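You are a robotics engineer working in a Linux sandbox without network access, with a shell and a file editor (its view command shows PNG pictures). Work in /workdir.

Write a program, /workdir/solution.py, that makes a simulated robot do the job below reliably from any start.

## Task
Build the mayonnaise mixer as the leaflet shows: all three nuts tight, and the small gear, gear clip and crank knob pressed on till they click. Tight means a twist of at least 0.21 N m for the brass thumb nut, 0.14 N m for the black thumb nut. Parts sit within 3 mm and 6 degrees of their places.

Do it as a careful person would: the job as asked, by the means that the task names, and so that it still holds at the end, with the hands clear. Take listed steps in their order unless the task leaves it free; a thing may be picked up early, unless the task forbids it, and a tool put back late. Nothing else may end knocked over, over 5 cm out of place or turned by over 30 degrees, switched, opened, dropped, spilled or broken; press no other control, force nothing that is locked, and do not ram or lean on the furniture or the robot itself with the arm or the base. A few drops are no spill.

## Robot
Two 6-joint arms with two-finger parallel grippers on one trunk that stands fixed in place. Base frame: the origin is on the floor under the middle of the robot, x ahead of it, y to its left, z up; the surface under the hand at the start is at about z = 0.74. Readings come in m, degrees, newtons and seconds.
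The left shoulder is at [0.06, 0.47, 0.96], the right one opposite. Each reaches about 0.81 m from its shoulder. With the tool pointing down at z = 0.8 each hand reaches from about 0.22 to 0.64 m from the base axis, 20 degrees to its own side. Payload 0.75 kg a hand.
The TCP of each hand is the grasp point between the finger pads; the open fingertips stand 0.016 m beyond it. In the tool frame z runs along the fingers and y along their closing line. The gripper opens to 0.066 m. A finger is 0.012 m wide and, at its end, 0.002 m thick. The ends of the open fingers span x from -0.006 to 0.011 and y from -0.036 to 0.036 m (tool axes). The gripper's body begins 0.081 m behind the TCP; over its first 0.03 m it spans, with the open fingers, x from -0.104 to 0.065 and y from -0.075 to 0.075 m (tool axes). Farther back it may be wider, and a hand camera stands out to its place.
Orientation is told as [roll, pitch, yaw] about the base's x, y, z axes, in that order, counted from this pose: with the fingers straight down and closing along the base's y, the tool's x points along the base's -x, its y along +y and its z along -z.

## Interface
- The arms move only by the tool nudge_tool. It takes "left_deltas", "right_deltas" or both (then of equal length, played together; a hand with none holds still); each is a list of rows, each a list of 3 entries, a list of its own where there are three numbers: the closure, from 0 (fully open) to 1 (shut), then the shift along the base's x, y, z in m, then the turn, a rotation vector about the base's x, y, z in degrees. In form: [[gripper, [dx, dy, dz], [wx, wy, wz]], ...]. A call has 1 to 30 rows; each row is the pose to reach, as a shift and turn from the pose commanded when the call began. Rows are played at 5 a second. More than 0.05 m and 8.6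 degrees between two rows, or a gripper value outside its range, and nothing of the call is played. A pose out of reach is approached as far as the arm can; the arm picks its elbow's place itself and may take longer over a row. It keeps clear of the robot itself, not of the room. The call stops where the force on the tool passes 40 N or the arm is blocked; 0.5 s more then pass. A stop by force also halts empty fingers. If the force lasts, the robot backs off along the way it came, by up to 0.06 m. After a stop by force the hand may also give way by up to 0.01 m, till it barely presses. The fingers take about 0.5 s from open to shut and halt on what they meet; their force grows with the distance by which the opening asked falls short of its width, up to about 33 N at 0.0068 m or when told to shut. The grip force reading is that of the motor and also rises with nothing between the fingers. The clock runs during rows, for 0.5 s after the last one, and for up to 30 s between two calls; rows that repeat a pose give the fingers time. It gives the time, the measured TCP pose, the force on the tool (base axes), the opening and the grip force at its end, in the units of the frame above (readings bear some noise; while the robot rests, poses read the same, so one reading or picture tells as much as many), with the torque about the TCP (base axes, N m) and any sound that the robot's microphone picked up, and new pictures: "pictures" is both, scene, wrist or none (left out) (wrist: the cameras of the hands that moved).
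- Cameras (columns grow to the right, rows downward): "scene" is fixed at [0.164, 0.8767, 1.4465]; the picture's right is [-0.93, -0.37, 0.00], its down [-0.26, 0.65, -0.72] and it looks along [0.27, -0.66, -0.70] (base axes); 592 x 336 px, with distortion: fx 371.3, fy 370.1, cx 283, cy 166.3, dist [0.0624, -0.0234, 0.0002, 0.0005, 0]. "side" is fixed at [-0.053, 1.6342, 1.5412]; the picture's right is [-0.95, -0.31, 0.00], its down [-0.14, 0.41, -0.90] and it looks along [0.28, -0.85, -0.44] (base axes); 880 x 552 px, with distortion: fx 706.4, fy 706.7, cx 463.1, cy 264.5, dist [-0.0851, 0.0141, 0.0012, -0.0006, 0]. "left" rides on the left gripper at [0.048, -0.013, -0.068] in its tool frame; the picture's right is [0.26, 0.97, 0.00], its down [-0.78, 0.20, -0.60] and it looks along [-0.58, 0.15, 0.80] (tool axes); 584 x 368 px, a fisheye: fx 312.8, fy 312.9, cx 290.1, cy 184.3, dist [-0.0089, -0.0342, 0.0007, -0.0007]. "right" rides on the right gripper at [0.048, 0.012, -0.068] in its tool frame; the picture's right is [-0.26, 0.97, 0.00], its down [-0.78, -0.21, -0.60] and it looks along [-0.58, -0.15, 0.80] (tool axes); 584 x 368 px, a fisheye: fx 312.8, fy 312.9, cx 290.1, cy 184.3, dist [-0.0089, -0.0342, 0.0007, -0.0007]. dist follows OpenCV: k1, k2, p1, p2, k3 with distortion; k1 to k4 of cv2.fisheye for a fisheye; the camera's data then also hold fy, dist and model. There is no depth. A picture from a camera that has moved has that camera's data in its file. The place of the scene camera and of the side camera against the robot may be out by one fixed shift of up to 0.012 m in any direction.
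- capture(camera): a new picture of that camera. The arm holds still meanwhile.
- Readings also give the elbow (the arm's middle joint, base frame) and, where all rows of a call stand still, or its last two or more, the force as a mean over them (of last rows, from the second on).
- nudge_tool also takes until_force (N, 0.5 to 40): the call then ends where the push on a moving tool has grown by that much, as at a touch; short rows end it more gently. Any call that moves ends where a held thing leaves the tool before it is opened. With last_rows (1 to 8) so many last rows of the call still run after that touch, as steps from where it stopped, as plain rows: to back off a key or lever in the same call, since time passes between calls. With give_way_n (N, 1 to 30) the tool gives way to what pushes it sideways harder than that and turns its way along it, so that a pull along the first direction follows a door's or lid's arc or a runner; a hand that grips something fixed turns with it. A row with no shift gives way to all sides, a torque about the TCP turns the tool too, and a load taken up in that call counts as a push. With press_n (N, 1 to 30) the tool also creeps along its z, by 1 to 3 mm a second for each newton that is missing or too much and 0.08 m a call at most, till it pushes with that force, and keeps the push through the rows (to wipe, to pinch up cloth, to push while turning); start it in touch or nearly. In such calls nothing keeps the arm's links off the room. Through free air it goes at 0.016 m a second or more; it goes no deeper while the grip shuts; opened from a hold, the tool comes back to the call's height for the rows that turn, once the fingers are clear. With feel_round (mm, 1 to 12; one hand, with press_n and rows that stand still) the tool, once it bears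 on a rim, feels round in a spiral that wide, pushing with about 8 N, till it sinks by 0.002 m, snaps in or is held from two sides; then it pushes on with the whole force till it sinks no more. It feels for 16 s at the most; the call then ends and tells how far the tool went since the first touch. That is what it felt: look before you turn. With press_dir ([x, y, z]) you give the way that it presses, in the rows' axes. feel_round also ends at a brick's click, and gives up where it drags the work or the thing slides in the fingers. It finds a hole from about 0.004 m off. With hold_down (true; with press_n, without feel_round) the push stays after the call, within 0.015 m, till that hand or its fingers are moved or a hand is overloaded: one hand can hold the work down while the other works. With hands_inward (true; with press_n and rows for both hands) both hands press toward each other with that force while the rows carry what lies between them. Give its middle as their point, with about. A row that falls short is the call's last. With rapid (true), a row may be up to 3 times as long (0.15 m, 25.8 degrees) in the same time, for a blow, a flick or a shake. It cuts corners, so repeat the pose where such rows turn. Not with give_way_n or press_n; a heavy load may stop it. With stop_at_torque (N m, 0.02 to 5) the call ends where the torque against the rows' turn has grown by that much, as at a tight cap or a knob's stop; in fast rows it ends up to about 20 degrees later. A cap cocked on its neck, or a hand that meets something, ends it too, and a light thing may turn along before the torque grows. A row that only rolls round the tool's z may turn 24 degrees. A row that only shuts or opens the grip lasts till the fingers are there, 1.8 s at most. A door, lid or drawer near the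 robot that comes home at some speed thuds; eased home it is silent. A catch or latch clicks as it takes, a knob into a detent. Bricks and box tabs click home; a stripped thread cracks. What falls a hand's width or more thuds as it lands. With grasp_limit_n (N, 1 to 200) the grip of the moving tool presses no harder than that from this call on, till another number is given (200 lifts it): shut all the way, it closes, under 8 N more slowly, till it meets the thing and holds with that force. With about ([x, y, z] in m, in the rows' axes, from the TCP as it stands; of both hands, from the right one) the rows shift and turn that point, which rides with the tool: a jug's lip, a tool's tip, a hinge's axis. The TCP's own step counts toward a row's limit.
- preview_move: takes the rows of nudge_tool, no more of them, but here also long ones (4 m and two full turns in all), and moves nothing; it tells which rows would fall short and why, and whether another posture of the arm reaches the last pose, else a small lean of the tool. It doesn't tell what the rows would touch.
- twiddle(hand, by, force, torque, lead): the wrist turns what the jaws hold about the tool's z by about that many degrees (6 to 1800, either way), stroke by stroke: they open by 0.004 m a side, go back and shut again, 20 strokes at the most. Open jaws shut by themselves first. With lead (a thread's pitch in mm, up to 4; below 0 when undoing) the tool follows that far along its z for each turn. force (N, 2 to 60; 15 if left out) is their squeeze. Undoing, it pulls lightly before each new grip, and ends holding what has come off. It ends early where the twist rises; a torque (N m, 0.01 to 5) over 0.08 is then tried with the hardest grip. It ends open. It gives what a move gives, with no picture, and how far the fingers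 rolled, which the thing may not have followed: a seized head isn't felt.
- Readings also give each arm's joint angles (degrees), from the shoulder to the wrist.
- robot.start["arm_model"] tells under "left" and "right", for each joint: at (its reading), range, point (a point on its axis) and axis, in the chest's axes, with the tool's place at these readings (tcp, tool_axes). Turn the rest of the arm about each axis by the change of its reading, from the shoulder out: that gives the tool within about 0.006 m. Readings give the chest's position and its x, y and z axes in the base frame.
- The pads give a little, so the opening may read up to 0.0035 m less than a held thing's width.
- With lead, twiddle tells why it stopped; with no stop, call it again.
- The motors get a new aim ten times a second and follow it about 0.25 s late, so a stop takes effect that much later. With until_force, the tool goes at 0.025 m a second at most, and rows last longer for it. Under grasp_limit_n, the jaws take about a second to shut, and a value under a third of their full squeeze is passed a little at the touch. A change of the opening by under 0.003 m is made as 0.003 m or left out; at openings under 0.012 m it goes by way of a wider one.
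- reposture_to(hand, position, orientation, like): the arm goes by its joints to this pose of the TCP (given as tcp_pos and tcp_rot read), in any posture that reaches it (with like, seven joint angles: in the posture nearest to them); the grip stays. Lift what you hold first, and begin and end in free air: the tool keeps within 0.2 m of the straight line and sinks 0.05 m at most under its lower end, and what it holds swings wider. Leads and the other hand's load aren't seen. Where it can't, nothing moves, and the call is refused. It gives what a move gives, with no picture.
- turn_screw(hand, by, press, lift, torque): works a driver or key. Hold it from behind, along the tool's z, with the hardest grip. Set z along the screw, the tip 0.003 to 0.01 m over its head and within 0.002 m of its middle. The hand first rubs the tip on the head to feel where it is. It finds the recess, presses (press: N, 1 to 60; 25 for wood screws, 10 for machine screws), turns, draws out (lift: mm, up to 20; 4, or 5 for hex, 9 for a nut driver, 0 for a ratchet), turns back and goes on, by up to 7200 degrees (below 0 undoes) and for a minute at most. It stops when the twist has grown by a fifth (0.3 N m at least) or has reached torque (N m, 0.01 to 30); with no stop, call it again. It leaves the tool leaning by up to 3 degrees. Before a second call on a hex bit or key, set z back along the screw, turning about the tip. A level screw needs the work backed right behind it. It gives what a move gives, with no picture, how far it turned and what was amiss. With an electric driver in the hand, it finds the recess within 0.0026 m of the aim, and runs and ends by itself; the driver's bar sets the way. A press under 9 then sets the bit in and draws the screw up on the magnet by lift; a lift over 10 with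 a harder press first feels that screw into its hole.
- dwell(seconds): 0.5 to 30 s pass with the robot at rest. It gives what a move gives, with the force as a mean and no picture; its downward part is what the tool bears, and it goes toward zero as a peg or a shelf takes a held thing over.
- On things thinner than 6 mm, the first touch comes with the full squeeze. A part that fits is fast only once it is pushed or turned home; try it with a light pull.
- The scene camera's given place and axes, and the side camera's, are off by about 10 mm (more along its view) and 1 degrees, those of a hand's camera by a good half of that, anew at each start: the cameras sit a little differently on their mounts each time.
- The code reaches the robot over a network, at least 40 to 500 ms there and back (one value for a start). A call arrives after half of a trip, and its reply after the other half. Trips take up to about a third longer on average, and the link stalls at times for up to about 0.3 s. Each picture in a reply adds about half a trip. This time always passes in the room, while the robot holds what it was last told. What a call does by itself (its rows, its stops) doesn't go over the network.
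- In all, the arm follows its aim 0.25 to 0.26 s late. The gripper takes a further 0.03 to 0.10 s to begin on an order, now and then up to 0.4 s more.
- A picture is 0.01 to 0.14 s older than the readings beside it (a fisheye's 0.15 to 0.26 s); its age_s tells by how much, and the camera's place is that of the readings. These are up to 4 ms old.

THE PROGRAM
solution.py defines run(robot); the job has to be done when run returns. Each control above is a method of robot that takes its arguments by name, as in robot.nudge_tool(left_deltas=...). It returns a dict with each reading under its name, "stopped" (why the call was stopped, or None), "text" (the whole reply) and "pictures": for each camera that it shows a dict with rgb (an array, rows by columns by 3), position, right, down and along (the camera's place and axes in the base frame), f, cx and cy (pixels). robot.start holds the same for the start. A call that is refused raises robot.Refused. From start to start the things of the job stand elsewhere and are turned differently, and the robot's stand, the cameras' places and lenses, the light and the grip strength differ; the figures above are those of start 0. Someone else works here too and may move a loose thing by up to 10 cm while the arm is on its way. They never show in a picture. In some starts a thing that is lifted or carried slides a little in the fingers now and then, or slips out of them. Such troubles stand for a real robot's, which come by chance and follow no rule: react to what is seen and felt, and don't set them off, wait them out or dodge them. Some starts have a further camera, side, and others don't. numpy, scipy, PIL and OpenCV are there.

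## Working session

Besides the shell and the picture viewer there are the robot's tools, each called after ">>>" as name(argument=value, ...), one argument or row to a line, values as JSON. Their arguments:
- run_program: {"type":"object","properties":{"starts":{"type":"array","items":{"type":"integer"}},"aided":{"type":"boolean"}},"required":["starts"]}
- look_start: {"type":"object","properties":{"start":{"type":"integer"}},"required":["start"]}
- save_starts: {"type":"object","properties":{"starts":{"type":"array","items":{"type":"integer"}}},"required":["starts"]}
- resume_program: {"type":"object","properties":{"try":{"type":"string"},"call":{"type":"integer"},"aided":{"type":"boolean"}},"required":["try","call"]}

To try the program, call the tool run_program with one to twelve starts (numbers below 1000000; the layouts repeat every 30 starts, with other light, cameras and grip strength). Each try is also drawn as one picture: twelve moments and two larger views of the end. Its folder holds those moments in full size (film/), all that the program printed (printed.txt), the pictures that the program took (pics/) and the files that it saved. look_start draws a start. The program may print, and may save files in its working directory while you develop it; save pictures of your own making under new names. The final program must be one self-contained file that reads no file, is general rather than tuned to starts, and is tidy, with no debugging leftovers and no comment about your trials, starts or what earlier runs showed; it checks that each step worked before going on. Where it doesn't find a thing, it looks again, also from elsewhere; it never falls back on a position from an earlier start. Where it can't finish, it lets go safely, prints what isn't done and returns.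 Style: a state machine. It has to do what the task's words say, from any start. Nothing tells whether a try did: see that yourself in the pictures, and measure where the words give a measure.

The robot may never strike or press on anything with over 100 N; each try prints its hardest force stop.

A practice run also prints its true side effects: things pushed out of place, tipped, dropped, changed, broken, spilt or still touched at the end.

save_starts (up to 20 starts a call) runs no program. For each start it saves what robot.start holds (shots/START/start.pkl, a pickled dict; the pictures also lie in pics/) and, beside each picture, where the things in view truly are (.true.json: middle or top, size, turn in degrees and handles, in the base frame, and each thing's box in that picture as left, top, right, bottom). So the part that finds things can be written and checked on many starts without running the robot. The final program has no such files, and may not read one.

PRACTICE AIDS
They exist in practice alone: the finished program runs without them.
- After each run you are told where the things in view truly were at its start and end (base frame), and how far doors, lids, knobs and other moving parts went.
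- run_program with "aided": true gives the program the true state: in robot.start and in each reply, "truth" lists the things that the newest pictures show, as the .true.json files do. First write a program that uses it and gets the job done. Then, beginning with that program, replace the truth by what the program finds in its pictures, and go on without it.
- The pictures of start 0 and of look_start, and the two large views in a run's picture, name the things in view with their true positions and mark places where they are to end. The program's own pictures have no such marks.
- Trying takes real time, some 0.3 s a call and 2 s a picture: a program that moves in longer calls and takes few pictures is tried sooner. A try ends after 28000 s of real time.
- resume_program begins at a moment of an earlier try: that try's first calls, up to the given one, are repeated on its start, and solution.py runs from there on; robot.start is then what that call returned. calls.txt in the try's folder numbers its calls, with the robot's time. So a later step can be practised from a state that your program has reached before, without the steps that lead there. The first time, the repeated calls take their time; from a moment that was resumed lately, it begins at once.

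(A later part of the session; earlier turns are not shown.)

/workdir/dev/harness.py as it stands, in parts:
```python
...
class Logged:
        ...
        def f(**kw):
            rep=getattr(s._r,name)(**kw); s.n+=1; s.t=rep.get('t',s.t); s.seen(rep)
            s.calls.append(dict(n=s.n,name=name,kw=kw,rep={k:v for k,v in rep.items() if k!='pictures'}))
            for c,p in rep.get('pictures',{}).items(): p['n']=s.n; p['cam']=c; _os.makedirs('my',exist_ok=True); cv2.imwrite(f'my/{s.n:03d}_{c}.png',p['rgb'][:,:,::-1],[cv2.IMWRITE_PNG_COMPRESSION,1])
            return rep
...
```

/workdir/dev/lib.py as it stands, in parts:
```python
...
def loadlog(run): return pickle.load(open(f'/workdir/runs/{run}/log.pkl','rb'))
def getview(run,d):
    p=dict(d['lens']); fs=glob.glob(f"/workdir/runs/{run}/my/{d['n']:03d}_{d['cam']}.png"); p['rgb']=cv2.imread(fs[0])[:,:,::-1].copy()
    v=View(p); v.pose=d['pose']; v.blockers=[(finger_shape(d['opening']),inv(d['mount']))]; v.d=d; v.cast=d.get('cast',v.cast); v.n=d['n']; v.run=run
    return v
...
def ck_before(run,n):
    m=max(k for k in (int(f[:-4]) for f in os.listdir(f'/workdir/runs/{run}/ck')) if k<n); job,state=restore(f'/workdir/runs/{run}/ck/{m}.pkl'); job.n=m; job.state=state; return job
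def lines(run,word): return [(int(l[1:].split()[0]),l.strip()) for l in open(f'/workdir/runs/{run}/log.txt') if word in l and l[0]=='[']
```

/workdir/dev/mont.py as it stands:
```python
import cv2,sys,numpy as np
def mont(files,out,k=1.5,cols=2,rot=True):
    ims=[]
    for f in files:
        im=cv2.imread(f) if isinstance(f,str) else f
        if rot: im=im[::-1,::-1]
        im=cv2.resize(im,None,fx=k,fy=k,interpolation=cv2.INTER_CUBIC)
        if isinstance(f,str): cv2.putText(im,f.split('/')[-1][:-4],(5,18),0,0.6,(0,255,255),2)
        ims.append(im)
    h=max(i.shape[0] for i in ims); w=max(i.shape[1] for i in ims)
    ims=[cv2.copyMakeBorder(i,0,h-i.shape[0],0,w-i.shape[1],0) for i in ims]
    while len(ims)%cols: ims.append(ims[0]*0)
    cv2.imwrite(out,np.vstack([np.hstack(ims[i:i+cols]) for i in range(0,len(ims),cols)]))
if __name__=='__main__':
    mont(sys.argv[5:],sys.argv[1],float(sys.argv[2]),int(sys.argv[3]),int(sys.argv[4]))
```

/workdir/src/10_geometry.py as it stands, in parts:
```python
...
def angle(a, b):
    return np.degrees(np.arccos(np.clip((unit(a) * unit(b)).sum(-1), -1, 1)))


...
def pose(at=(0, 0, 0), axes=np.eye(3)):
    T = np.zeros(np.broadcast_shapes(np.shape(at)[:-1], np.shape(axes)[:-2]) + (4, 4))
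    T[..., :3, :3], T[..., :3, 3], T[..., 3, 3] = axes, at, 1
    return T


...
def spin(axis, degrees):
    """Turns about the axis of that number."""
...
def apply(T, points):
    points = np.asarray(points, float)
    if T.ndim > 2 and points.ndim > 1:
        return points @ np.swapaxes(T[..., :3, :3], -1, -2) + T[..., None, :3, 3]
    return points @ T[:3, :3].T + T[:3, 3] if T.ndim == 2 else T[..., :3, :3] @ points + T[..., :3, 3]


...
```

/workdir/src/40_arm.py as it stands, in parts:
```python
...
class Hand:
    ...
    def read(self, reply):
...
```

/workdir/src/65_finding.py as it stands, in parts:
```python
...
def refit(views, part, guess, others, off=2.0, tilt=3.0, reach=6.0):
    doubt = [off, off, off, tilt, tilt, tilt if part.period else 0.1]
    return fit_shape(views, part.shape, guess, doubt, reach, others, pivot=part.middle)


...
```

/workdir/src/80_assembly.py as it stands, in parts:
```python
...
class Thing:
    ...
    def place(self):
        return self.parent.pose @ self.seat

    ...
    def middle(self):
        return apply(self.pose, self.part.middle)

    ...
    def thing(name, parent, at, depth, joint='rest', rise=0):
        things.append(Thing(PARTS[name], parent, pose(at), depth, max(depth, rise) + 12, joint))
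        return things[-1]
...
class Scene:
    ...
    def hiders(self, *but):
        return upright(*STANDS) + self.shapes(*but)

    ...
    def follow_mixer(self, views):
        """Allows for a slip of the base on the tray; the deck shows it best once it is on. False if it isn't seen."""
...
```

```bash
cd /workdir && cat src/40_arm.py; sed -n 1,200p dev/lib.py | grep -n "^def \|^class "; cat dev/plan_test.py
```

```text
# ----------------------------------------------------------------------------
# The arms: kinematics, their errors as the pictures show them, and moves that allow for the joints' friction.
# ----------------------------------------------------------------------------
SIDE = {'left': 1, 'right': -1}
UPPER_ARM, FOREARM, HAND, CRANK = np.hypot(300, 60), 300.0, 200.0, np.degrees(np.arctan2(60, 300))
FLANGE = spin(1, 90)
LOWEST, HIGHEST = np.array([-120, -80, 27, -165, 14, -170]), np.array([120, 66, 160, 165, 122, 170])
PLAY = np.array([0.29, 0.07, 0.18, 0.12, 0.13, 0.25])    # how far a joint trails its command,
DRAG = np.array([0, 0.08, 0.057, 0, 0, 0])    # and how much further for the weight that it bears
SAG = np.array([0, 0.145, 0.096, 0.3, 0.3, 0])
STIFFNESS = np.array([1.6, 5.3, 4.3, 1.5, 1.6, 0.54])    # N m for each degree


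def joint_frames(q):
    """The frames after each of the six joints, and the tool's, from the shoulder."""
    frames = [spin(2, q[..., 0])]
    frames.append(frames[-1] @ spin(1, q[..., 1] + CRANK))
    frames.append(frames[-1] @ shift(z=UPPER_ARM) @ spin(1, q[..., 2] - CRANK - 90))
    frames.append(frames[-1] @ shift(x=FOREARM) @ spin(0, q[..., 3]))
    frames.append(frames[-1] @ spin(1, q[..., 4]))
    frames.append(frames[-1] @ spin(0, q[..., 5]))
    return frames + [frames[-1] @ shift(x=HAND) @ FLANGE]


def joints_for(T):
    """The joint angles for tool poses told from the shoulder. Out of reach, the elbow comes out straight."""
    way = apply(T, -HAND * Z)
    far = np.clip(np.linalg.norm(way, axis=-1), 50, UPPER_ARM + FOREARM - 1e-6)
    bend = 180 - np.degrees(np.arccos((UPPER_ARM ** 2 + FOREARM ** 2 - far ** 2) / (2 * UPPER_ARM * FOREARM)))
    lift = np.degrees(np.arccos((UPPER_ARM ** 2 + far ** 2 - FOREARM ** 2) / (2 * UPPER_ARM * far)))
    arm = [heading(way), angle(way, Z) - lift - CRANK, bend + CRANK]
    M = inv(spin(2, arm[0]) @ spin(1, arm[1] + arm[2] - 90)) @ T @ inv(FLANGE)
    wrist = [np.arctan2(M[..., 1, 0], -M[..., 2, 0]), np.arccos(np.clip(M[..., 0, 0], -1, 1)), np.arctan2(M[..., 0, 1], M[..., 0, 2])]
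    return np.stack(arm + [np.degrees(a) for a in wrist], -1)


def jacobian(q, point=(0, 0, 0)):
    """For a degree of each joint: the shift of a point that rides with the tool, and the turn."""
    frames = np.array(joint_frames(q))
    axes = frames[np.arange(6), :3, (2, 1, 1, 0, 1, 0)]
    return np.column_stack([np.radians(np.cross(axes, apply(frames[6], point) - frames[:6, :3, 3])), axes]).T


def command_for(q, side):
    """The command that brings the joints to q from that side."""
    lever = jacobian(q, (0, 0, -160))[2]
    return q + SAG * lever + side * (PLAY + DRAG * np.abs(lever))


class Hand:
    def __init__(self, robot, name, origin):
        self.robot, self.name = robot, name
        self.shoulder = 1000 * (np.array(robot.start['chest position']) + robot.start['arm_model'][name]['point'][1])
        self.clicks = 0    # how many have been heard
        self.read(robot.start)
        self.told_mount = inv(pose(self.shoulder) @ joint_frames(self.reading)[-1]) @ View(robot.start['pictures'][name]).pose
        # The shoulder's place, the joints' offsets, and the shift and turn of the camera on its mount.
        self.expected = np.r_[self.shoulder - origin, np.zeros(12)]
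        self.doubt = np.array([25, 25, 15, 2, 2, 2, 3, 3, 3, 5, 5, 5, 0.5, 0.5, 0.5])
        self.errors = self.expected.copy()
        self.sightings = []
        self.side = np.zeros(6)    # the way that each joint last went
        self.lead = command_for(self.joints, self.side) - self.joints    # how far its command is ahead of it
        self.closure = 0.0
        self.load = None    # the shape in the fingers, and its pose in the tool frame
        self.cast = np.zeros(2)

    def read(self, reply):
        self.reply = reply
        axes = Rotation.from_euler('xyz', reply[self.name + '_tcp_rot'], degrees=True).as_matrix() @ np.diag([-1, 1, -1])
        T = pose(1000 * np.array(reply[self.name + '_tcp_pos']) - self.shoulder, axes)
        sign = -SIDE[self.name]
        q = np.delete(reply[self.name + '_joint angles'], 2) * (sign, 1, 1, sign, 1, sign)
        J = jacobian(q)
        self.reading = q + np.linalg.solve(J.T @ J + np.eye(6), J.T @ twist(T, joint_frames(q)[-1]))
        self.opening, self.squeeze = 1000 * reply[self.name + '_opening'], reply[self.name + '_grasp_force']
        self.clicks += any(word in str(reply.get('heard')) for word in ('snap', 'click'))

    @property
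    def joints(self):
        return self.reading + self.errors[3:9]

    @property
    def mount(self):
        return pose(self.errors[9:12]) @ turn(self.errors[12:], self.told_mount[:3, 3]) @ self.told_mount

    @property
    def tool(self):
        return self.tool_at(self.joints)

    def tool_at(self, q):
        return pose(self.errors[:3]) @ joint_frames(q)[-1]

    def joints_for(self, T):
        return joints_for(pose(-self.errors[:3]) @ T)

    def margin(self, q):
        """How many degrees the joints have to spare; below zero where the arm can't take that posture."""
        q = q - self.errors[3:9] * (1, 1, 0, 1, 1, 1)
        spare = np.minimum(q - LOWEST, HIGHEST - q)
        spare[..., 2] -= max(self.errors[5], 0)
        return spare.min(-1)

    def learn(self):
        """Finds the errors that best explain where the camera was seen to be."""
        trust = np.ones(len(self.sightings))
        for _ in range(4):
            normal = np.diag(self.doubt ** -2.0)
            pull = normal @ (self.expected - self.errors)
            for k, (reading, camera, spread) in enumerate(self.sightings):
                q, mount = reading + self.errors[3:9], self.mount
                tool = self.tool_at(q)
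                J = np.column_stack([np.eye(6, 3), jacobian(q, mount[:3, 3]), np.kron(np.eye(2), tool[:3, :3])])
                miss, weight = twist(camera, tool @ mount), np.linalg.inv(spread)
                normal += trust[k] * J.T @ weight @ J
                pull += trust[k] * J.T @ weight @ miss
                trust[k] = 1 / (1 + miss @ weight @ miss / 25) if _ else 1
            self.errors = self.errors + np.linalg.solve(normal, pull)

    def follow(self, path, rest=0, push=0.0, touching=False, **options):
        """Goes through the joint angles of the path, leading each joint by its play and by the push. In free air,
        where the arm comes to rest tells how far off its command is. Gives the last reply."""
        begin = here = self.joints
        side, aims = self.side, [here + self.lead]
        for q, extra in zip(path, np.broadcast_to(push, np.shape(path))):
            goes = np.abs(q - here) > 0.04
            here, side = np.where(goes, q, here), np.where(goes, np.sign(q - here), side)
            aims.append(command_for(here, side) + extra)
        poses = list(joint_frames(np.array(aims) - self.errors[3:9])[-1])
        rows = poses[:1]
        for A, B in zip(poses, poses[1:]):
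            count = int(np.ceil(max(np.divide(gap(A, B), (49, 8.4))) / (3 if options.get('rapid') else 1) + 1e-9))
            rows += [blend(A, B, (k + 1) / count) for k in range(count)]
        rows += rows[-1:] * rest
        while len(rows) > 1:
            last = len(rows) <= 31
            count = len(rows) - 1 if last else min(30, len(rows) - 5)
            self.nudge([twist(T, rows[0]) for T in rows[1:count + 1]], **{k: v for k, v in options.items() if last or k != 'pictures'})
            if self.reply['stopped'] or self.fell_short:
                self.forget_command()
                return self.reply
            rows = rows[count:]
        trust = 0.0 if touching else 0.6 if np.abs(here - begin).max() < 8 else 1.0
        self.side, self.lead = side, aims[-1] + trust * (command_for(self.joints, side) - aims[-1]) - self.joints
        return self.reply

    def forget_command(self):
        self.side = np.zeros(6)
        self.lead = command_for(self.joints, self.side) - self.joints

    def nudge(self, steps, **options):
        rows = [[self.closure, [float(a) / 1000 for a in step[:3]], [float(a) for a in step[3:]]] for step in steps]
        before = self.reading
        self.read(self.robot.nudge_tool(**{self.name + '_deltas': rows}, **options))
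        self.lead = self.lead + before - self.reading
        return self.reply

    @property
    def fell_short(self):
        return any('out of reach' in key for key in self.reply)

    def set_opening(self, width):
        self.closure = float(np.clip(1 - width / FULL_OPENING, 0, 1))

    def swing_through(self, corners, speed=1.0, **options):
        """Goes by the joints through these postures, starting and ending gently."""
        corners = np.array([self.joints, *corners])
        fine = np.concatenate([np.linspace(a, b, 12, endpoint=False) for a, b in zip(corners, corners[1:])] + [corners[-1:]])
        poses = self.tool_at(fine)
        steps = twist(poses[1:], poses[:-1])
        cost = np.maximum(np.linalg.norm(steps[:, :3], axis=1) / 38, np.linalg.norm(steps[:, 3:], axis=1) / 7.5) / speed
        done = np.r_[0, np.cumsum(cost + 1e-6)]
        pace = np.ones(int(np.ceil(done[-1] + 1.2)))
        pace[[0, -1]] = 0.4
        marks = np.cumsum(pace) / pace.sum() * done[-1]
        return self.follow(np.column_stack([np.interp(marks, done, joint) for joint in fine.T]), **options)

    def straight_to(self, T, step=12.0, **options):
        begin = self.tool
        count = int(np.ceil(max(np.divide(gap(begin, T), (step, 4))) + 1e-9))
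        return self.follow(self.joints_for(np.array([blend(begin, T, (k + 1) / count) for k in range(count)])), **options)

    def wrist_step(self, point, aside, roll=(0, 0, 0)):
        """The joints' steps that shift a point of the tool a little sideways, by the light wrist joints mostly."""
        weights = np.array([1, 1, 0.3, 0.4, 0.4, 1.5])
        J = weights[:, None] * jacobian(self.joints, point)
        goal = weights * np.concatenate([aside, np.broadcast_to(roll, np.shape(aside))], -1)
        return goal @ J @ np.linalg.inv(J.T @ J + np.diag([300, 3000, 600, 0.1, 0.1, 0.1]))

    def steer(self, T, point, step=3.0, **options):
        """Takes a point of the tool to where the pose T has it. The wrist makes up for a small miss sideways."""
        miss = twist(T @ pose(point), self.tool @ pose(point))
        if norm(miss[:2]) > 3.5 or norm(miss[3:]) > 2:
            return self.straight_to(T, step, **options)
        aside = self.wrist_step(point, miss[:3] * (1, 1, 0), miss[3:])
        fall = miss[2] - jacobian(self.joints, point)[2] @ aside
        shares = np.linspace(0, 1, 2 + int(abs(fall) / step))[1:]
        return self.follow(self.joints_for(shift(z=shares * fall * (abs(fall) > 0.7)) @ self.tool) + aside, **options)

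    def settle(self, T, point, within=0.7, tries=3, height=1.8):
        """Steers till the point is that near its place, sideways and in height."""
        for _ in range(tries):
            miss = apply(T, point) - apply(self.tool, point)
            if norm(miss[:2]) < within and abs(miss[2]) < height:
                break
            self.steer(shift(z=-miss[2] * (abs(miss[2]) < height)) @ T, point)

    def pushing(self, force, point):
        """How far the joints' commands have to lead for a point of the tool to push with that force."""
        return np.degrees(force @ jacobian(self.joints, point)[:3]) / 1000 / STIFFNESS

    def view(self):
        """The hand camera's picture where the hand is, with the camera's true pose."""
        if self.name not in self.reply.get('pictures', ()):
            self.reply = {**self.reply, 'pictures': self.robot.capture(camera=self.name)['pictures']}
        view = View(self.reply['pictures'][self.name])
        view.hand, view.pose, view.cast = self, self.tool @ self.mount, self.cast
        view.blockers = [(finger_shape(self.opening), inv(self.mount))]
        if self.load:
            view.blockers.append((self.load[0], inv(self.mount) @ self.load[1]))
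        return view


4:def note(*a): print(*[round(float(x),2) if isinstance(x,(float,np.floating)) else x for x in a]) if VERBOSE else None
9:def loadlog(run): return pickle.load(open(f'/workdir/runs/{run}/log.pkl','rb'))
10:def getview(run,d):
14:def getviews(run,f=lambda d:True):
17:def ortho(v,x0,x1,y0,y1,z,k=4,T=None):
30:def draw(v,items,k=3,crop=None,others=(),rot=False,gain=1,label=None):
43:def virtual(v,T,half,px=300,items=(),gain=1,label=None,up=None,ticks=False):
64:def show(ims,cols=3,out='/workdir/v/a.png'): mont(ims,out,1,cols,0)
65:def bundle(obs,poses,doubt,make,par,sig,widths=(8,5,3,2,2,2),centres=None,verbose=True):
105:def shot(s): return pickle.load(open(f'/workdir/shots/{s}/start.pkl','rb'))
106:def shot_truth(s):
108:def true_origin(s):
112:class FakeRobot:
115:def plot(rows,names,scale,out='/workdir/v/a.png',W=1700,H=140):
125:def ck(run,state,name,k=0):
129:def restore(path):
137:def ck_before(run,n):
139:def lines(run,word): return [(int(l[1:].split()[0]),l.strip()) for l in open(f'/workdir/runs/{run}/log.txt') if word in l and l[0]=='[']
"""plan_test.py runs... : plans every step offline from runs/X/job.pkl (survey poses, set on the ground)"""
exec(open('/workdir/dev/lib.py').read())
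VERBOSE=False
Scene.use=lambda s,h: setattr(s,'hand',h)
def grasp(hand,part,grip,T,*a): global GR; GR=f'{hand.name[0]}{grip.lean}'; return T
def drag(hand,point,step): return step
work_fingers=back_off=lambda *a,**k: None
def load(run):
    job=restore(f'runs/{run}/job.pkl'); scene=job.scene; job.pulls=0
    for th in scene.things[1:]:
        th.stopovers=th.searches=th.doubts=0
        if th.pose is None: print('MISSING',th.part.name); th.pose=th.place; th.placed=th.done=True
        elif above_ground(th.part,th.pose,scene.shapes())<0: th.pose=shift(z=-above_ground(th.part,th.pose,scene.shapes()))@th.pose
    return job
def play(job,until=None):
    scene=job.scene; state=job.choose_part; s=''; worst=0
    for k in range(200):
        t1=time.time(); name=state.__name__; th=job.thing
        if name=='finish' or until and until(job,name): break
        try:
            if name=='look_at_part': state=job.plan_move
            elif name=='find_base':
                s+=f' PULL:{GR}{scene.slid[:2].astype(int)}'; scene.move_tray(pose(0.9*scene.slid)); scene.mixer_lost=False; state=job.choose_part
            elif name=='take_part':
                s+=f' {th.part.name.replace(" ","")[:6]}:{scene.hand.name[0]}{job.grip.lean}'+f'S{job.grip.touch[2]:.0f}'*(job.grip.width<3.5); th.pose=job.goal; state=job.choose_part
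                if job.stopover: th.stopovers+=th is job.step; s+=f'>({angle(th.pose[:3,2],Z):.0f})'+'!'*(th is not job.step)
                else:
                    th.placed=th.done=True; s+=f'@{heading(th.pose[:3,0]):.0f}'*(th.part.name=='large gear')
            else: state=state()
        except Trouble as e:
            s+=f' FAIL({e} {(th.missed_at[-1] if th.pose is None else th.middle).astype(int)})'; state=job.choose_part
            if th is job.step: th.pose=th.place; th.placed=th.done=True
        worst=max(worst,time.time()-t1)
    return s,worst
if __name__=='__main__':
  for run in sys.argv[1:]:
    t0=time.time(); s,worst=play(load(run))
    print(run[-2:],f'{time.time()-t0:.0f}s/{worst:.0f}s',s,flush=True)
```

```bash
cd /workdir && grep -H "CHECK needle" runs/030*/log.txt runs/026*/log.txt | sed 's/runs.//; s/.log.txt//' | cut -c1-170; grep -n "def refit" -A14 src/65_finding.py; grep -n "def fit_shape" -A50 src/20_vision.py; sed -n 1,16p dev/lib.py; sed -n 125,140p dev/lib.py
```

```text
030_start100:[674 1744s cpu198] CHECK needle 0.66 274 [ 1.58 -0.66  1.04] 4.25 TRUE [-29  24 147] z [116 178] tilt 3
030_start100:[700 1810s cpu201] CHECK needle 0.69 274 [0.36 0.2  1.59] 3.28 TRUE [-29 -23 147] z [116 178] tilt 3
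030_start100:[702 1816s cpu201] CHECK needle 0.66 274 [ 1.07 -0.67  1.15] 3.6 TRUE [-29  24 147] z [116 178] tilt 3
030_start106:[674 1757s cpu232] CHECK needle 0.68 274 [0.92 0.54 1.18] 5.3 TRUE [-28  21 147] z [117 177] tilt 3
030_start106:[694 1807s cpu235] CHECK needle 0.62 275 [0.66 1.29 0.09] 4.75 TRUE [-31 -28 147] z [116 178] tilt 3
030_start106:[696 1813s cpu235] CHECK needle 0.47 258 [ 2.39 -0.19 -1.68] 5.91 TRUE [-28  21 147] z [117 177] tilt 3
030_start111:[673 1939s cpu359] CHECK needle 0.62 275 [-0.09 -0.08  0.01] 4.9 TRUE [-100  288    6] z [-8 19] tilt 83
030_start111:[749 2178s cpu415] CHECK needle 0.63 274 [0.58 2.43 1.84] 3.87 TRUE [-100  288    6] z [-8 19] tilt 83
030_start111:[751 2184s cpu416] CHECK needle 0.35 231 [-10.02   7.05  -1.71] 11.34 TRUE [-100  288    6] z [-8 19] tilt 83
030_start111:[757 2206s cpu417] CHECK needle 0.38 241 [ 7.13 10.05 -2.02] 11.69 TRUE [-100  288    6] z [-8 19] tilt 83
030_start111:[779 2263s cpu423] CHECK needle 0.62 274 [-1.61  1.41  0.01] 4.07 TRUE [-100  288    6] z [-8 19] tilt 83
030_start114:[917 1915s cpu231] CHECK needle 0.27 228 [-10.09   6.04  -2.69] 10.16 TRUE [-57   6 147] z [116 178] tilt 3
030_start114:[923 1936s cpu233] CHECK needle 0.3 245 [-5.55 13.56 -2.18] 10.74 TRUE [-57   6 147] z [116 178] tilt 3
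030_start114:[1024 2354s cpu536] CHECK needle 0.51 274 [-0.43 -0.11  1.55] 3.82 TRUE [-60 -38 147] z [117 178] tilt 3
030_start114:[1047 2402s cpu540] CHECK needle 0.61 274 [ 0.23  3.1  -0.03] 4.12 TRUE [-56   6 147] z [116 178] tilt 3
030_start127:[857 2052s cpu189] CHECK needle 0.69 275 [-0.01 -0.16  0.44] 3.77 TRUE [-40  10 147] z [117 177] tilt 4
030_start127:[905 2178s cpu204] CHECK needle 0.63 273 [1.51 0.48 1.82] 3.6 TRUE [-40 -37 147] z [116 178] tilt 3
030_start127:[907 2184s cpu204] CHECK needle 0.58 274 [ 1.38 -0.53  0.9 ] 4.18 TRUE [-40  10 147] z [117 177] tilt 4
030_start75:[763 1924s cpu271] CHECK needle 0.21 248 [-3.69 12.46 -0.39] 12.33 TRUE [-27 -24 147] z [117 177] tilt 3
030_start75:[769 1942s cpu272] CHECK needle 0.39 218 [ 1.73  2.18 -2.71] 0.87 TRUE [-27 -24 147] z [117 177] tilt 3
030_start75:[792 1998s cpu275] CHECK needle 0.54 275 [-1.89  0.47  0.12] 3.83 TRUE [-25  24 147] z [116 178] tilt 4
030_start77:[676 1651s cpu205] CHECK needle 0.57 275 [0.25 0.2  0.96] 4.24 TRUE [-28  21 147] z [116 178] tilt 3
030_start77:[696 1696s cpu207] CHECK needle 0.55 274 [-1.91 -1.86  1.06] 4.56 TRUE [-33 -27 147] z [116 178] tilt 3
030_start77:[698 1702s cpu208] CHECK needle 0.55 274 [-0.95  0.11  0.8 ] 3.86 TRUE [-28  21 147] z [116 178] tilt 3
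030_start78:[813 2026s cpu206] CHECK needle 0.52 274 [-0.28 -0.98  0.26] 2.86 TRUE [-48  47 147] z [116 178] tilt 3
030_start78:[833 2076s cpu209] CHECK needle 0.54 275 [ 1.21 -3.24  0.09] 3.91 TRUE [-43  -1 147] z [116 178] tilt 3
030_start78:[835 2083s cpu209] CHECK needle 0.53 274 [ 0.15 -1.68  0.66] 2.99 TRUE [-48  47 147] z [116 178] tilt 3
030_start79:[683 1626s cpu201] CHECK needle 0.52 274 [0.29 0.52 0.27] 4.46 TRUE [-28  22 147] z [116 178] tilt 3
030_start79:[704 1674s cpu204] CHECK needle 0.56 274 [ 1.04 -1.37  0.93] 3.41 TRUE [-28 -24 147] z [117 177] tilt 3
030_start79:[706 1680s cpu205] CHECK needle 0.59 275 [0.18 0.25 0.46] 4.37 TRUE [-28  22 147] z [116 178] tilt 3
030_start82:[754 1793s cpu201] CHECK needle 0.5 275 [1.68 0.26 0.82] 3.66 TRUE [-32  20 147] z [117 178] tilt 3
030_start82:[777 1855s cpu204] CHECK needle 0.68 275 [-0.18 -1.18  1.26] 3.69 TRUE [-33 -26 147] z [117 178] tilt 3
030_start82:[779 1860s cpu205] CHECK needle 0.21 216 [ 2.36  2.78 -2.47] 3.39 TRUE [-32  20 147] z [117 178] tilt 3
030_start82:[785 1880s cpu206] CHECK needle 0.41 244 [ 3.62  2.18 -1.43] 6.46 TRUE [-32  20 147] z [117 178] tilt 3
030_start83:[651 1856s cpu186] CHECK needle 0.54 274 [ 0.99  1.   -0.83] 4.34 TRUE [-30  25 147] z [116 178] tilt 4
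030_start83:[693 1971s cpu191] CHECK needle 0.58 274 [-0.26  1.15  1.21] 5.37 TRUE [-30 -25 147] z [116 178] tilt 4
030_start83:[695 1978s cpu191] CHECK needle 0.58 274 [ 1.63 -2.01 -0.36] 4.73 TRUE [-30  26 147] z [116 178] tilt 4
030_start86:[721 1683s cpu194] CHECK needle 0.58 276 [ 0.87  0.99 -0.56] 2.52 TRUE [-24  25 147] z [117 177] tilt 4
030_start86:[759 1759s cpu199] CHECK needle 0.59 274 [-1.49 -0.61  1.28] 4.23 TRUE [-27 -23 147] z [116 178] tilt 4
030_start86:[761 1765s cpu200] CHECK needle 0.57 274 [-0.89 -0.37  0.29] 4.08 TRUE [-24  25 147] z [117 177] tilt 4
026_start64:[758 1818s cpu168] CHECK needle 0.65 268 [-0.18  0.98 -0.47] 3.23 TRUE [-28  21 147] z [116 178] tilt 4
026_start64:[781 1871s cpu170] CHECK needle 0.52 268 [-0.8  -1.47  0.94] 3.77 TRUE [-30 -25 147] z [116 178] tilt 3
026_start65:[678 1745s cpu162] CHECK needle 0.66 268 [-0.76  3.18  1.28] 5.3 TRUE [-31  21 147] z [116 178] tilt 3
026_start65:[700 1810s cpu165] CHECK needle 0.67 268 [ 1.31 -0.4   2.1 ] 3.69 TRUE [-31 -25 147] z [116 178] tilt 4
026_start66:[678 1609s cpu157] CHECK needle 0.05 188 [-3.84 -0.13 -9.12] 2.78 TRUE [-202   20   -6] z [-20   7] tilt 83
026_start66:[680 1614s cpu157] CHECK needle 0.17 182 [ -1.27  -1.44 -10.22] 1.75 TRUE [-202   20   -6] z [-20   7] tilt 83
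026_start66:[708 1717s cpu186] CHECK needle 0.13 234 [-1.68  2.82 -0.77] 1.7 TRUE [-91  79  15] z [-4 35] tilt 107
026_start66:[710 1723s cpu186] CHECK needle 0.24 234 [-4.21  4.3  -1.53] 2.23 TRUE [-91  79  15] z [-4 35] tilt 107
026_start66:[736 1811s cpu213] CHECK needle 0.11 269 [4.36 2.41 2.28] 2.17 TRUE [-34  24 102] z [ 72 132] tilt 0
026_start66:[738 1817s cpu214] CHECK needle 0.17 263 [-5.19  1.39  3.74] 6.35 TRUE [-34  24 102] z [ 72 132] tilt 0
026_start66:[759 1872s cpu216] CHECK needle 0.68 244 [-0.94 -0.02  1.61] 4.11 TRUE [-32 -26 147] z [116 178] tilt 3
026_start68:[1010 3316s cpu881] CHECK needle 0.22 195 [ 3.96  0.56 -6.94] 4.26 TRUE [-15  25  29] z [14 43] tilt 83
026_start68:[1012 3327s cpu888] CHECK needle 0.05 208 [ 0.12 -0.11 -3.13] 2.9 TRUE [-15  25  29] z [14 43] tilt 83
026_start69:[594 1603s cpu165] CHECK needle 0.59 269 [-0.08 -0.9   0.45] 3.19 TRUE [-30  24 147] z [117 177] tilt 3
026_start69:[617 1664s cpu167] CHECK needle 0.56 211 [-3.11 -0.5   0.46] 5.23 TRUE [-27 -26 147] z [116 178] tilt 3
026_start70:[747 1702s cpu176] CHECK needle 0.68 228 [-0.41  0.26  1.19] 4.76 TRUE [-29  21 147] z [116 178] tilt 4
026_start70:[769 1756s cpu178] CHECK needle 0.63 242 [-0.4  -0.86  2.07] 4.09 TRUE [-28 -25 147] z [117 177] tilt 4
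026_start71:[672 1657s cpu161] CHECK needle 0.59 269 [-0.64  1.31  1.07] 4.0 TRUE [-27  19 147] z [117 178] tilt 3
026_start71:[693 1702s cpu163] CHECK needle 0.58 270 [-1.67  2.22  0.06] 4.42 TRUE [-28 -29 147] z [116 178] tilt 4
026_start72:[1018 2333s cpu425] CHECK needle 0.59 268 [0.09 1.54 1.58] 4.0 TRUE [-27  23 147] z [116 178] tilt 4
026_start72:[1039 2379s cpu428] CHECK needle 0.64 269 [-1.94  0.52  0.89] 4.56 TRUE [-27 -27 147] z [117 177] tilt 4
026_start73:[784 1752s cpu153] CHECK needle 0.53 268 [-1.04  1.61  0.33] 3.18 TRUE [-25  24 147] z [116 178] tilt 4
026_start73:[805 1798s cpu156] CHECK needle 0.56 269 [-0.74  1.25  0.49] 3.69 TRUE [-27 -22 147] z [116 178] tilt 3
026_start74:[762 1762s cpu164] CHECK needle 0.17 268 [-1.18  5.78  2.96] 5.16 TRUE [-38  74 124] z [110 137] tilt 83
026_start74:[764 1767s cpu165] CHECK needle 0.16 268 [-3.37  8.47  5.91] 7.01 TRUE [-38  74 124] z [110 137] tilt 83
026_start74:[793 1856s cpu191] CHECK needle 0.56 269 [1.47 0.17 0.07] 3.9 TRUE [-25  23 147] z [116 178] tilt 4
026_start74:[813 1899s cpu194] CHECK needle 0.4 269 [-2.59 -5.3   3.21] 4.77 TRUE [-24 -22 147] z [116 178] tilt 3
026_start74:[815 1904s cpu194] CHECK needle 0.33 255 [-2.14  3.24 -2.1 ] 3.76 TRUE [-24 -22 147] z [116 178] tilt 3
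026_start76:[641 1491s cpu157] CHECK needle 0.53 268 [-1.07  3.97 -0.85] 3.76 TRUE [-31  23 147] z [116 178] tilt 4
026_start76:[660 1535s cpu160] CHECK needle 0.5 268 [-0.99  2.97 -0.08] 3.96 TRUE [-32 -27 147] z [116 178] tilt 3
026_start81:[660 1706s cpu168] CHECK needle 0.63 268 [-1.7  -1.95  0.58] 4.09 TRUE [-50   3 147] z [116 178] tilt 4
026_start81:[750 1984s cpu219] CHECK needle 0.55 270 [-1.92 -0.11 -0.52] 3.45 TRUE [-53 -47 147] z [116 178] tilt 4
187:def refit(views, part, guess, others, off=2.0, tilt=3.0, reach=6.0):
188-    doubt = [off, off, off, tilt, tilt, tilt if part.period else 0.1]
189-    return fit_shape(views, part.shape, guess, doubt, reach, others, pivot=part.middle)
190-
191-
192-def colour_fits(views, part, T, others):
193-    """How much of the part at that pose has the part's colour. On the white table a dark part has to stand out."""
194-    points, middle, fits = apply(T, part.core), apply(T, part.middle), []
195-    for view in views:
196-        colours, around = (view.sample(view.project(p)[None])[0] for p in (points, middle + 22 * spin(2, np.arange(0, 360, 20))[:, :3, 0]))
197-        like = likeness(tint_of(colours, view.cast), part.tint)
198-        if part.name in DARK_PARTS and off_tray(middle) > 5:
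199-            like *= stands_out(colours, np.percentile(around, 70, axis=0))
200-        fits += list(like[in_sight(view, points, others)])
201-    return float(np.mean(fits)) if fits else 0.0
244:def fit_shape(views, shape, guess, doubt, reach=6.0, others=(), start=None, pivot=(0, 0, 0), axes=np.eye(3)):
245-    """Moves the shape so that its edges lie on those of the pictures. Doubt: how far the guess may be off along
246-    and about the given axes of its own; reach: how far, in pixels, the start may be off. Where there are several pictures,
247-    each may slide a little, as its camera's place isn't known exactly."""
248-    T = guess if start is None else start
249-    others = in_the_way(views, shape, T, others)
250-    pivot = np.asarray(pivot, float)
251-    slack = [(len(views) > 1) * 0.7 * view.focal[0] / norm(view.pose[:3, 3] - T[:3, 3]) for view in views]
252-    prior = np.diag(1 / np.square(np.r_[doubt, np.repeat(slack, 2)] + 1e-3))
253-    prior[:6, :6] = np.kron(np.eye(2), axes) @ prior[:6, :6] @ np.kron(np.eye(2), axes.T)
254-    slides = np.zeros((len(views), 2))
255-    result = Fit(T, 0.0, 0, np.linalg.inv(prior)[:6, :6])
256-    for width in sorted({reach, *(w for w in (8.0, 4.0, 2.5, 2.0) if w < reach)}, reverse=True):
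257-        rows = []
258-        for k, view in enumerate(views):
259-            index, points, pixels, normals = seen_edges(view, shape, T, others)
260-            if len(index) >= 8:
261-                rate = ((view.project(apply(T, points + 0.01 * np.eye(3)[:, None])) - pixels) * normals).sum(2).T / 0.01
262-                slopes = np.column_stack([rate, np.radians(np.cross(points - pivot, rate)), np.kron(np.eye(len(views))[k], normals)])
263-                rows.append((*edges_across(view, pixels + slides[k], normals, np.ceil(width + 1)), slopes,
264-                             shape.edges[index, 7] * min(1.0, 150 / len(index))))
265-        if not rows:
266-            return result
267-        offsets, clear, slopes, weights = (np.concatenate(column) for column in zip(*rows))
268-        off = inv(guess) @ T
269-        so_far = np.r_[apply(off, pivot) - pivot, turn_of(off), slides.ravel()]
270-        step = np.zeros(len(prior))
271-        for sigma in np.geomspace(width / 2, max(width / 4.5, 0.45), 5):
272-            miss = offsets - (slopes @ step)[:, None]
273-            likely = clear * np.exp(-0.5 * (miss / sigma) ** 2)
274-            total = likely.sum(1)
275-            trust = weights / (total + 0.25) / sigma ** 2
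276-            normal = (slopes * (trust * total)[:, None]).T @ slopes + prior
277-            step += np.linalg.solve(normal, slopes.T @ (trust * (likely * miss).sum(1)) - prior @ (so_far + step))
278-        T, slides = nudged(T, step[:6], pivot), slides + step[6:].reshape(-1, 2)
279-        found = (np.minimum(1.6 * clear, 1) * np.exp(-0.5 * ((offsets - (slopes @ step)[:, None]) / 0.8) ** 2)).max(1)
280-        result = Fit(T, float(found @ weights / weights.sum()), len(weights), np.linalg.inv(normal)[:6, :6])
281-    return result
282-
283-
284-def edge_maps(view):
285-    """For eight directions: how clearly the picture has an edge across that direction at or next to each pixel."""
286-    if view.maps is None:
287-        dx, dy = (cv2.Sobel(view.smooth, cv2.CV_32F, a, 1 - a) / 8 for a in (1, 0))
288-        xx, xy, yy = (dx * dx).sum(2), (dx * dy).sum(2), (dy * dy).sum(2)
289-        view.maps = []
290-        for a in np.arange(8) * np.pi / 8:
291-            c, s = np.float32(np.cos(a)), np.float32(np.sin(a))
292-            across = np.maximum(c * c * xx + 2 * c * s * xy + s * s * yy, 0)
293-            strength = np.maximum(np.sqrt(across) - 1.5 * np.sqrt(np.maximum(xx + yy - across, 0)) - 2, 0)
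294-            view.maps.append(cv2.GaussianBlur(cv2.dilate(strength / (strength + 8), np.ones((3, 3))), (0, 0), 1.0))
import glob,pickle,json,sys,os,time
for _f in sorted(glob.glob('/workdir/src/[0-9]*.py')): exec(compile(open(_f).read(),_f,'exec'),globals())
exec(open('/workdir/dev/harness.py').read())
def note(*a): print(*[round(float(x),2) if isinstance(x,(float,np.floating)) else x for x in a]) if VERBOSE else None
VERBOSE=True
sys.path.insert(0,'/workdir/dev')
from mont import mont
np.set_printoptions(precision=2,suppress=True,linewidth=170)
def loadlog(run): return pickle.load(open(f'/workdir/runs/{run}/log.pkl','rb'))
def getview(run,d):
    p=dict(d['lens']); fs=glob.glob(f"/workdir/runs/{run}/my/{d['n']:03d}_{d['cam']}.png"); p['rgb']=cv2.imread(fs[0])[:,:,::-1].copy()
    v=View(p); v.pose=d['pose']; v.blockers=[(finger_shape(d['opening']),inv(d['mount']))]; v.d=d; v.cast=d.get('cast',v.cast); v.n=d['n']; v.run=run
    return v
def getviews(run,f=lambda d:True):
    ds={(d['n'],d['cam']):d for d in loadlog(run)['views']}
    return [getview(run,d) for d in ds.values() if f(d)]
def ck(run,state,name,k=0):
    ls=[l for l in open(f'/workdir/runs/{run}/log.txt') if f'STATE {state} {name}' in l]
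    job=restore(f'/workdir/runs/{run}/ck/{ls[k][1:].split()[0]}.pkl')[0]; job.n=int(ls[k][1:].split()[0]); return job
_restore=restore
def restore(path):
    got=_restore(path); job=got[0] if isinstance(got,tuple) else got; sc=job.scene
    if sc.things[0].part.name!='base':
        base=kit()[0]
        for t in sc.things: t.parent=t.parent or base; t.stops=0
        sc.things.insert(0,base); sc.base,sc.deck=base,sc.named('deck'); sc.mixer_lost=False; job.pulls=0
    if not hasattr(sc,'home'): sc.home=PARTS['base'].middle.copy(); sc.slid=np.zeros(3)
    return got
def ck_before(run,n):
    m=max(k for k in (int(f[:-4]) for f in os.listdir(f'/workdir/runs/{run}/ck')) if k<n); job,state=restore(f'/workdir/runs/{run}/ck/{m}.pkl'); job.n=m; job.state=state; return job
def lines(run,word): return [(int(l[1:].split()[0]),l.strip()) for l in open(f'/workdir/runs/{run}/log.txt') if word in l and l[0]=='[']
```

```bash
cd /workdir && export OMP_NUM_THREADS=1 OPENBLAS_NUM_THREADS=1 && ls runs/030_start111 | head -20; cat > dev/t3.py <<'EOF'
exec(open('/workdir/dev/lib.py').read())
VERBOSE=False
import re
for run in sys.argv[1:]:
    L=loadlog(run); ds={(d['n'],d['cam']):d for d in L['views']}
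    for n,l in lines(run,'CHECK needle'):
        job=ck_before(run,n); scene,thing=job.scene,job.thing
        views=[getview(run,d) for d in ds.values() if job.n<d['n']<=n]
        scene.follow_mixer(views)
        part=thing.part; others=scene.hiders(thing)
        out=[]
        t0=time.time()
        for k,guesses in enumerate(([thing.pose],[thing.pose,*(thing.place@spin(2,np.arange(0,360,60))@spin(1,3.5))])):
            fit=max((refit(views,part,T,others,2.5,3) for T in guesses),key=lambda f:f.score)
            off=apply(fit.pose,part.middle[2]*Z)-apply(thing.place,part.middle[2]*Z)
            out.append(f'{fit.score:.2f} {fit.count} foot {(fit.pose[:3,3]-thing.place[:3,3]).round(1)} mid {off.round(1)} tilt {angle(fit.pose[:3,2],Z):.1f}')
        print(run[-8:],n,' | '.join(out),l.split('TRUE')[1][:16], f'{time.time()-t0:.1f}s',flush=True)
EOF
(python3 dev/t3.py 030_start75 030_start82 030_start114 030_start111 030_start106 030_start78 > /tmp/a1.txt 2>&1 &
python3 dev/t3.py 026_start66 026_start68 026_start74 026_start76 030_start83 030_start77 > /tmp/a2.txt 2>&1 ; wait); cat /tmp/a1.txt /tmp/a2.txt
```

```text
calls.txt
ck
film
film.png
log.pkl
log.txt
my
pics
printed.txt
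solution.py
_start75 763 0.21 248 foot [-3.7 12.5 -0.4] mid [-2.2  1.8 -1.5] tilt 12.3 | 0.66 272 foot [ 2.3 -1.9  0.5] mid [3.2 0.3 0.4] tilt 2.8  [-27 -24 147] z 0.3s
_start75 769 0.39 218 foot [ 1.7  2.2 -2.7] mid [ 1.7  2.9 -2.7] tilt 0.9 | 0.64 274 foot [ 0.3 -1.6  0.5] mid [2.6 0.4 0.4] tilt 3.5  [-27 -24 147] z 0.3s
_start75 792 0.54 275 foot [-1.9  0.5  0.1] mid [0.9 2.4 0. ] tilt 3.8 | 0.56 274 foot [-1.9  0.2  0.3] mid [0.9 2.4 0.1] tilt 4.1  [-25  24 147] z 0.3s
_start82 754 0.50 275 foot [1.7 0.3 0.8] mid [-1.4 -0.7  0.7] tilt 3.7 | 0.51 273 foot [1.5 0.2 0.7] mid [-1.5 -0.8  0.6] tilt 3.6  [-32  20 147] z 0.3s
_start82 777 0.68 275 foot [-0.2 -1.2  1.3] mid [-1.7  1.7  1.2] tilt 3.7 | 0.68 274 foot [-0.2 -1.1  1. ] mid [-1.5  1.8  0.9] tilt 3.6  [-33 -26 147] z 0.3s
_start82 779 0.21 216 foot [ 2.4  2.8 -2.5] mid [ 0.9  0.2 -2.6] tilt 3.4 | 0.65 273 foot [0.3 2.6 0.6] mid [-2.6  0.7  0.5] tilt 4.0  [-32  20 147] z 0.3s
_start82 785 0.41 244 foot [ 3.6  2.2 -1.4] mid [-1.5 -0.2 -1.7] tilt 6.5 | 0.70 274 foot [-0.3  0.8 -0.6] mid [-3.9 -1.3 -0.8] tilt 4.8  [-32  20 147] z 0.3s
start114 917 0.27 228 foot [-10.1   6.   -2.7] mid [-1.9  2.6 -3.5] tilt 10.2 | 0.57 274 foot [ 0.5 -0.9  0.1] mid [-3.2 -2.4 -0.1] tilt 4.5  [-57   6 147] z 0.3s
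start114 923 0.30 245 foot [-5.6 13.6 -2.2] mid [-2.3  4.8 -3.1] tilt 10.7 | 0.59 273 foot [0.4 2.4 0.7] mid [-3.1  0.3  0.5] tilt 4.7  [-57   6 147] z 0.3s
start114 1024 0.51 274 foot [-0.4 -0.1  1.5] mid [1.1 2.9 1.4] tilt 3.8 | 0.51 274 foot [-0.3 -0.1  1.5] mid [1.2 2.9 1.4] tilt 3.8  [-60 -38 147] z 0.3s
start114 1047 0.61 274 foot [ 0.2  3.1 -0. ] mid [-2.8  1.1 -0.2] tilt 4.1 | 0.62 274 foot [0.3 3.  0. ] mid [-2.8  1.1 -0.1] tilt 4.1  [-56   6 147] z 0.3s
start111 673 0.62 275 foot [-0.1 -0.1  0. ] mid [-3.4  2.6 -0.2] tilt 4.9 | 0.62 275 foot [-0.1 -0.1  0. ] mid [-3.4  2.6 -0.2] tilt 4.9  [-100  288    6 0.3s
start111 749 0.63 274 foot [0.6 2.4 1.8] mid [-2.8  2.8  1.7] tilt 3.9 | 0.63 273 foot [0.7 2.5 1.8] mid [-2.7  2.8  1.6] tilt 3.9  [-100  288    6 0.3s
start111 751 0.35 231 foot [-10.    7.   -1.7] mid [-1.8  1.6 -2.7] tilt 11.3 | 0.58 275 foot [-1.1  2.1  0.2] mid [-4.   3.   0.1] tilt 3.5  [-100  288    6 0.3s
start111 757 0.38 241 foot [ 7.1 10.  -2. ] mid [ 0.7  2.2 -3.1] tilt 11.7 | 0.64 273 foot [-1.4  1.1  1.3] mid [-4.1  2.2  1.2] tilt 3.3  [-100  288    6 0.3s
start111 779 0.62 274 foot [-1.6  1.4  0. ] mid [ 0.  -1.8 -0.1] tilt 4.1 | 0.63 274 foot [-1.3  1.8 -0.2] mid [ 0.1 -1.6 -0.3] tilt 4.2  [-100  288    6 0.3s
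start106 674 0.68 274 foot [0.9 0.5 1.2] mid [-2.9  3.1  1. ] tilt 5.3 | 0.68 276 foot [1.  0.3 1.2] mid [-2.9  3.   1. ] tilt 5.5  [-28  21 147] z 0.3s
start106 694 0.62 275 foot [0.7 1.3 0.1] mid [-3.3  0.2 -0.1] tilt 4.8 | 0.63 275 foot [0.7 1.1 0.1] mid [-3.3  0.1 -0. ] tilt 4.7  [-31 -28 147] z 0.3s
start106 696 0.47 258 foot [ 2.4 -0.2 -1.7] mid [-1.6  3.1 -1.9] tilt 5.9 | 0.66 274 foot [ 0.2 -1.   0.1] mid [-2.8  2.3 -0.1] tilt 5.1  [-28  21 147] z 0.3s
_start78 813 0.52 274 foot [-0.3 -1.   0.3] mid [1.1 1.1 0.2] tilt 2.9 | 0.53 274 foot [-0.2 -1.1  0.2] mid [1.1 1.  0.1] tilt 2.9  [-48  47 147] z 0.3s
_start78 833 0.54 275 foot [ 1.2 -3.2  0.1] mid [ 1.9  0.1 -0. ] tilt 3.9 | 0.54 274 foot [ 1.2 -3.2  0.1] mid [ 1.9  0.  -0. ] tilt 3.8  [-43  -1 147] z 0.3s
_start78 835 0.53 274 foot [ 0.1 -1.7  0.7] mid [1.9 0.3 0.6] tilt 3.0 | 0.53 275 foot [ 0.1 -1.7  0.7] mid [1.9 0.3 0.6] tilt 3.0  [-48  47 147] z 0.3s
_start66 678 0.06 192 foot [-3.5 -0.1 -9.1] mid [-1.5 -0.3 -9.1] tilt 2.3 | 0.13 259 foot [ 4.9 -3.5  1.4] mid [ 5.6 -3.2  1.4] tilt 0.9  [-202   20   -6 0.3s
_start66 680 0.19 185 foot [ -3.8  -2.7 -10.3] mid [ -0.3  -2.5 -10.4] tilt 3.9 | 0.20 257 foot [-7.  -0.2 -0.3] mid [ 2.2 -1.1 -1.2] tilt 10.7  [-202   20   -6 0.3s
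_start66 708 0.13 240 foot [-2.8  2.1 -0.5] mid [-1.6  4.4 -0.6] tilt 2.9 | 0.13 209 foot [-5.  -4.6  2.3] mid [-4.6  1.1  2. ] tilt 6.5  [-91  79  15] z 0.3s
_start66 710 0.24 239 foot [-5.1  4.3 -1.2] mid [-3.2  2.7 -1.3] tilt 2.8 | 0.24 239 foot [-5.1  4.3 -1.2] mid [-3.2  2.7 -1.3] tilt 2.8  [-91  79  15] z 0.4s
_start66 736 0.11 274 foot [4.8 1.3 2.4] mid [2.5 2.8 2.3] tilt 3.2 | 0.19 260 foot [-4.7 -3.3 -1.1] mid [ 4.6 -0.7 -2.1] tilt 11.1  [-34  24 102] z 0.3s
_start66 738 0.18 267 foot [-5.1  1.2  3.6] mid [0.4 0.6 3.3] tilt 6.3 | 0.18 266 foot [-6.8  2.   3. ] mid [0.7 1.  2.4] tilt 8.7  [-34  24 102] z 0.3s
_start66 759 0.66 252 foot [-1.   0.1  1.4] mid [-0.4 -3.4  1.3] tilt 4.1 | 0.66 252 foot [-1.   0.1  1.4] mid [-0.4 -3.4  1.3] tilt 4.1  [-32 -26 147] z 0.3s
_start68 1010 0.22 200 foot [ 4.5  1.7 -6.5] mid [-0.5 -1.3 -6.7] tilt 5.2 | 0.22 200 foot [ 4.5  1.7 -6.5] mid [-0.5 -1.3 -6.7] tilt 5.2  [-15  25  29] z 0.3s
_start68 1012 0.05 273 foot [-1.7  4.1 -1.3] mid [-1.7  2.9 -1.3] tilt 2.0 | 0.09 273 foot [-1.6  0.4  3.1] mid [0.3 3.8 2.9] tilt 5.6  [-15  25  29] z 0.3s
_start74 762 0.16 274 foot [-1.5  5.8  3.1] mid [3.3 6.4 2.9] tilt 5.4 | 0.26 206 foot [ 1.1  3.5 -4.9] mid [-3.3  2.6 -5.1] tilt 5.1  [-38  74 124] z 0.3s
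_start74 764 0.18 273 foot [-4.6 10.5  6.5] mid [2.5 7.  5.9] tilt 9.1 | 0.31 240 foot [-7.3  5.2 -2.4] mid [-3.4  2.2 -2.6] tilt 5.6  [-38  74 124] z 0.3s
_start74 793 0.56 271 foot [ 1.5 -0.2 -0.3] mid [ 0.3 -3.3 -0.4] tilt 3.8 | 0.56 270 foot [ 1.5  0.1 -0.2] mid [ 0.3 -3.3 -0.4] tilt 4.1  [-25  23 147] z 0.3s
_start74 813 0.40 275 foot [-2.8 -5.4  3.2] mid [-3.  -1.2  3. ] tilt 4.9 | 0.60 274 foot [-0.7 -3.1  0.8] mid [-0.9  0.7  0.7] tilt 4.3  [-24 -22 147] z 0.3s
_start74 815 0.34 260 foot [-1.3  3.9 -1.2] mid [-2.8  0.2 -1.3] tilt 4.6 | 0.63 273 foot [-0.1 -2.6  1.8] mid [-0.6  0.4  1.7] tilt 3.5  [-24 -22 147] z 0.3s
_start76 641 0.54 274 foot [-1.   3.8 -1.1] mid [-3.3  1.7 -1.2] tilt 3.6 | 0.54 274 foot [-0.8  3.6 -1.1] mid [-3.2  1.7 -1.2] tilt 3.5  [-31  23 147] z 0.3s
_start76 660 0.50 274 foot [-0.7  2.9 -0.4] mid [ 0.4 -0.4 -0.5] tilt 4.0 | 0.50 274 foot [-0.7  2.8 -0.4] mid [ 0.4 -0.5 -0.5] tilt 4.0  [-32 -27 147] z 0.4s
_start83 651 0.54 274 foot [ 1.   1.  -0.8] mid [-2.5 -0.6 -1. ] tilt 4.3 | 0.57 274 foot [ 1.5 -1.6 -0.1] mid [-2.6 -1.3 -0.3] tilt 4.7  [-30  25 147] z 0.3s
_start83 693 0.58 274 foot [-0.3  1.1  1.2] mid [-2.3 -3.1  1. ] tilt 5.4 | 0.58 274 foot [-0.2  1.1  1.2] mid [-2.3 -3.1  1. ] tilt 5.4  [-30 -25 147] z 0.3s
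_start83 695 0.58 274 foot [ 1.6 -2.  -0.4] mid [-2.   0.1 -0.5] tilt 4.7 | 0.58 274 foot [ 1.6 -2.  -0.4] mid [-2.   0.1 -0.5] tilt 4.7  [-30  26 147] z 0.3s
_start77 676 0.57 275 foot [0.2 0.2 1. ] mid [-1.9  3.2  0.8] tilt 4.2 | 0.57 275 foot [0.2 0.2 1. ] mid [-1.9  3.2  0.8] tilt 4.2  [-28  21 147] z 0.4s
_start77 696 0.55 274 foot [-1.9 -1.9  1.1] mid [-3.5  1.8  0.9] tilt 4.6 | 0.55 274 foot [-1.9 -1.8  1.1] mid [-3.5  1.9  1. ] tilt 4.6  [-33 -27 147] z 0.4s
_start77 698 0.55 274 foot [-1.   0.1  0.8] mid [-2.   3.3  0.7] tilt 3.9 | 0.55 275 foot [-1.   0.   0.8] mid [-2.1  3.3  0.7] tilt 4.0  [-28  21 147] z 0.4s
```

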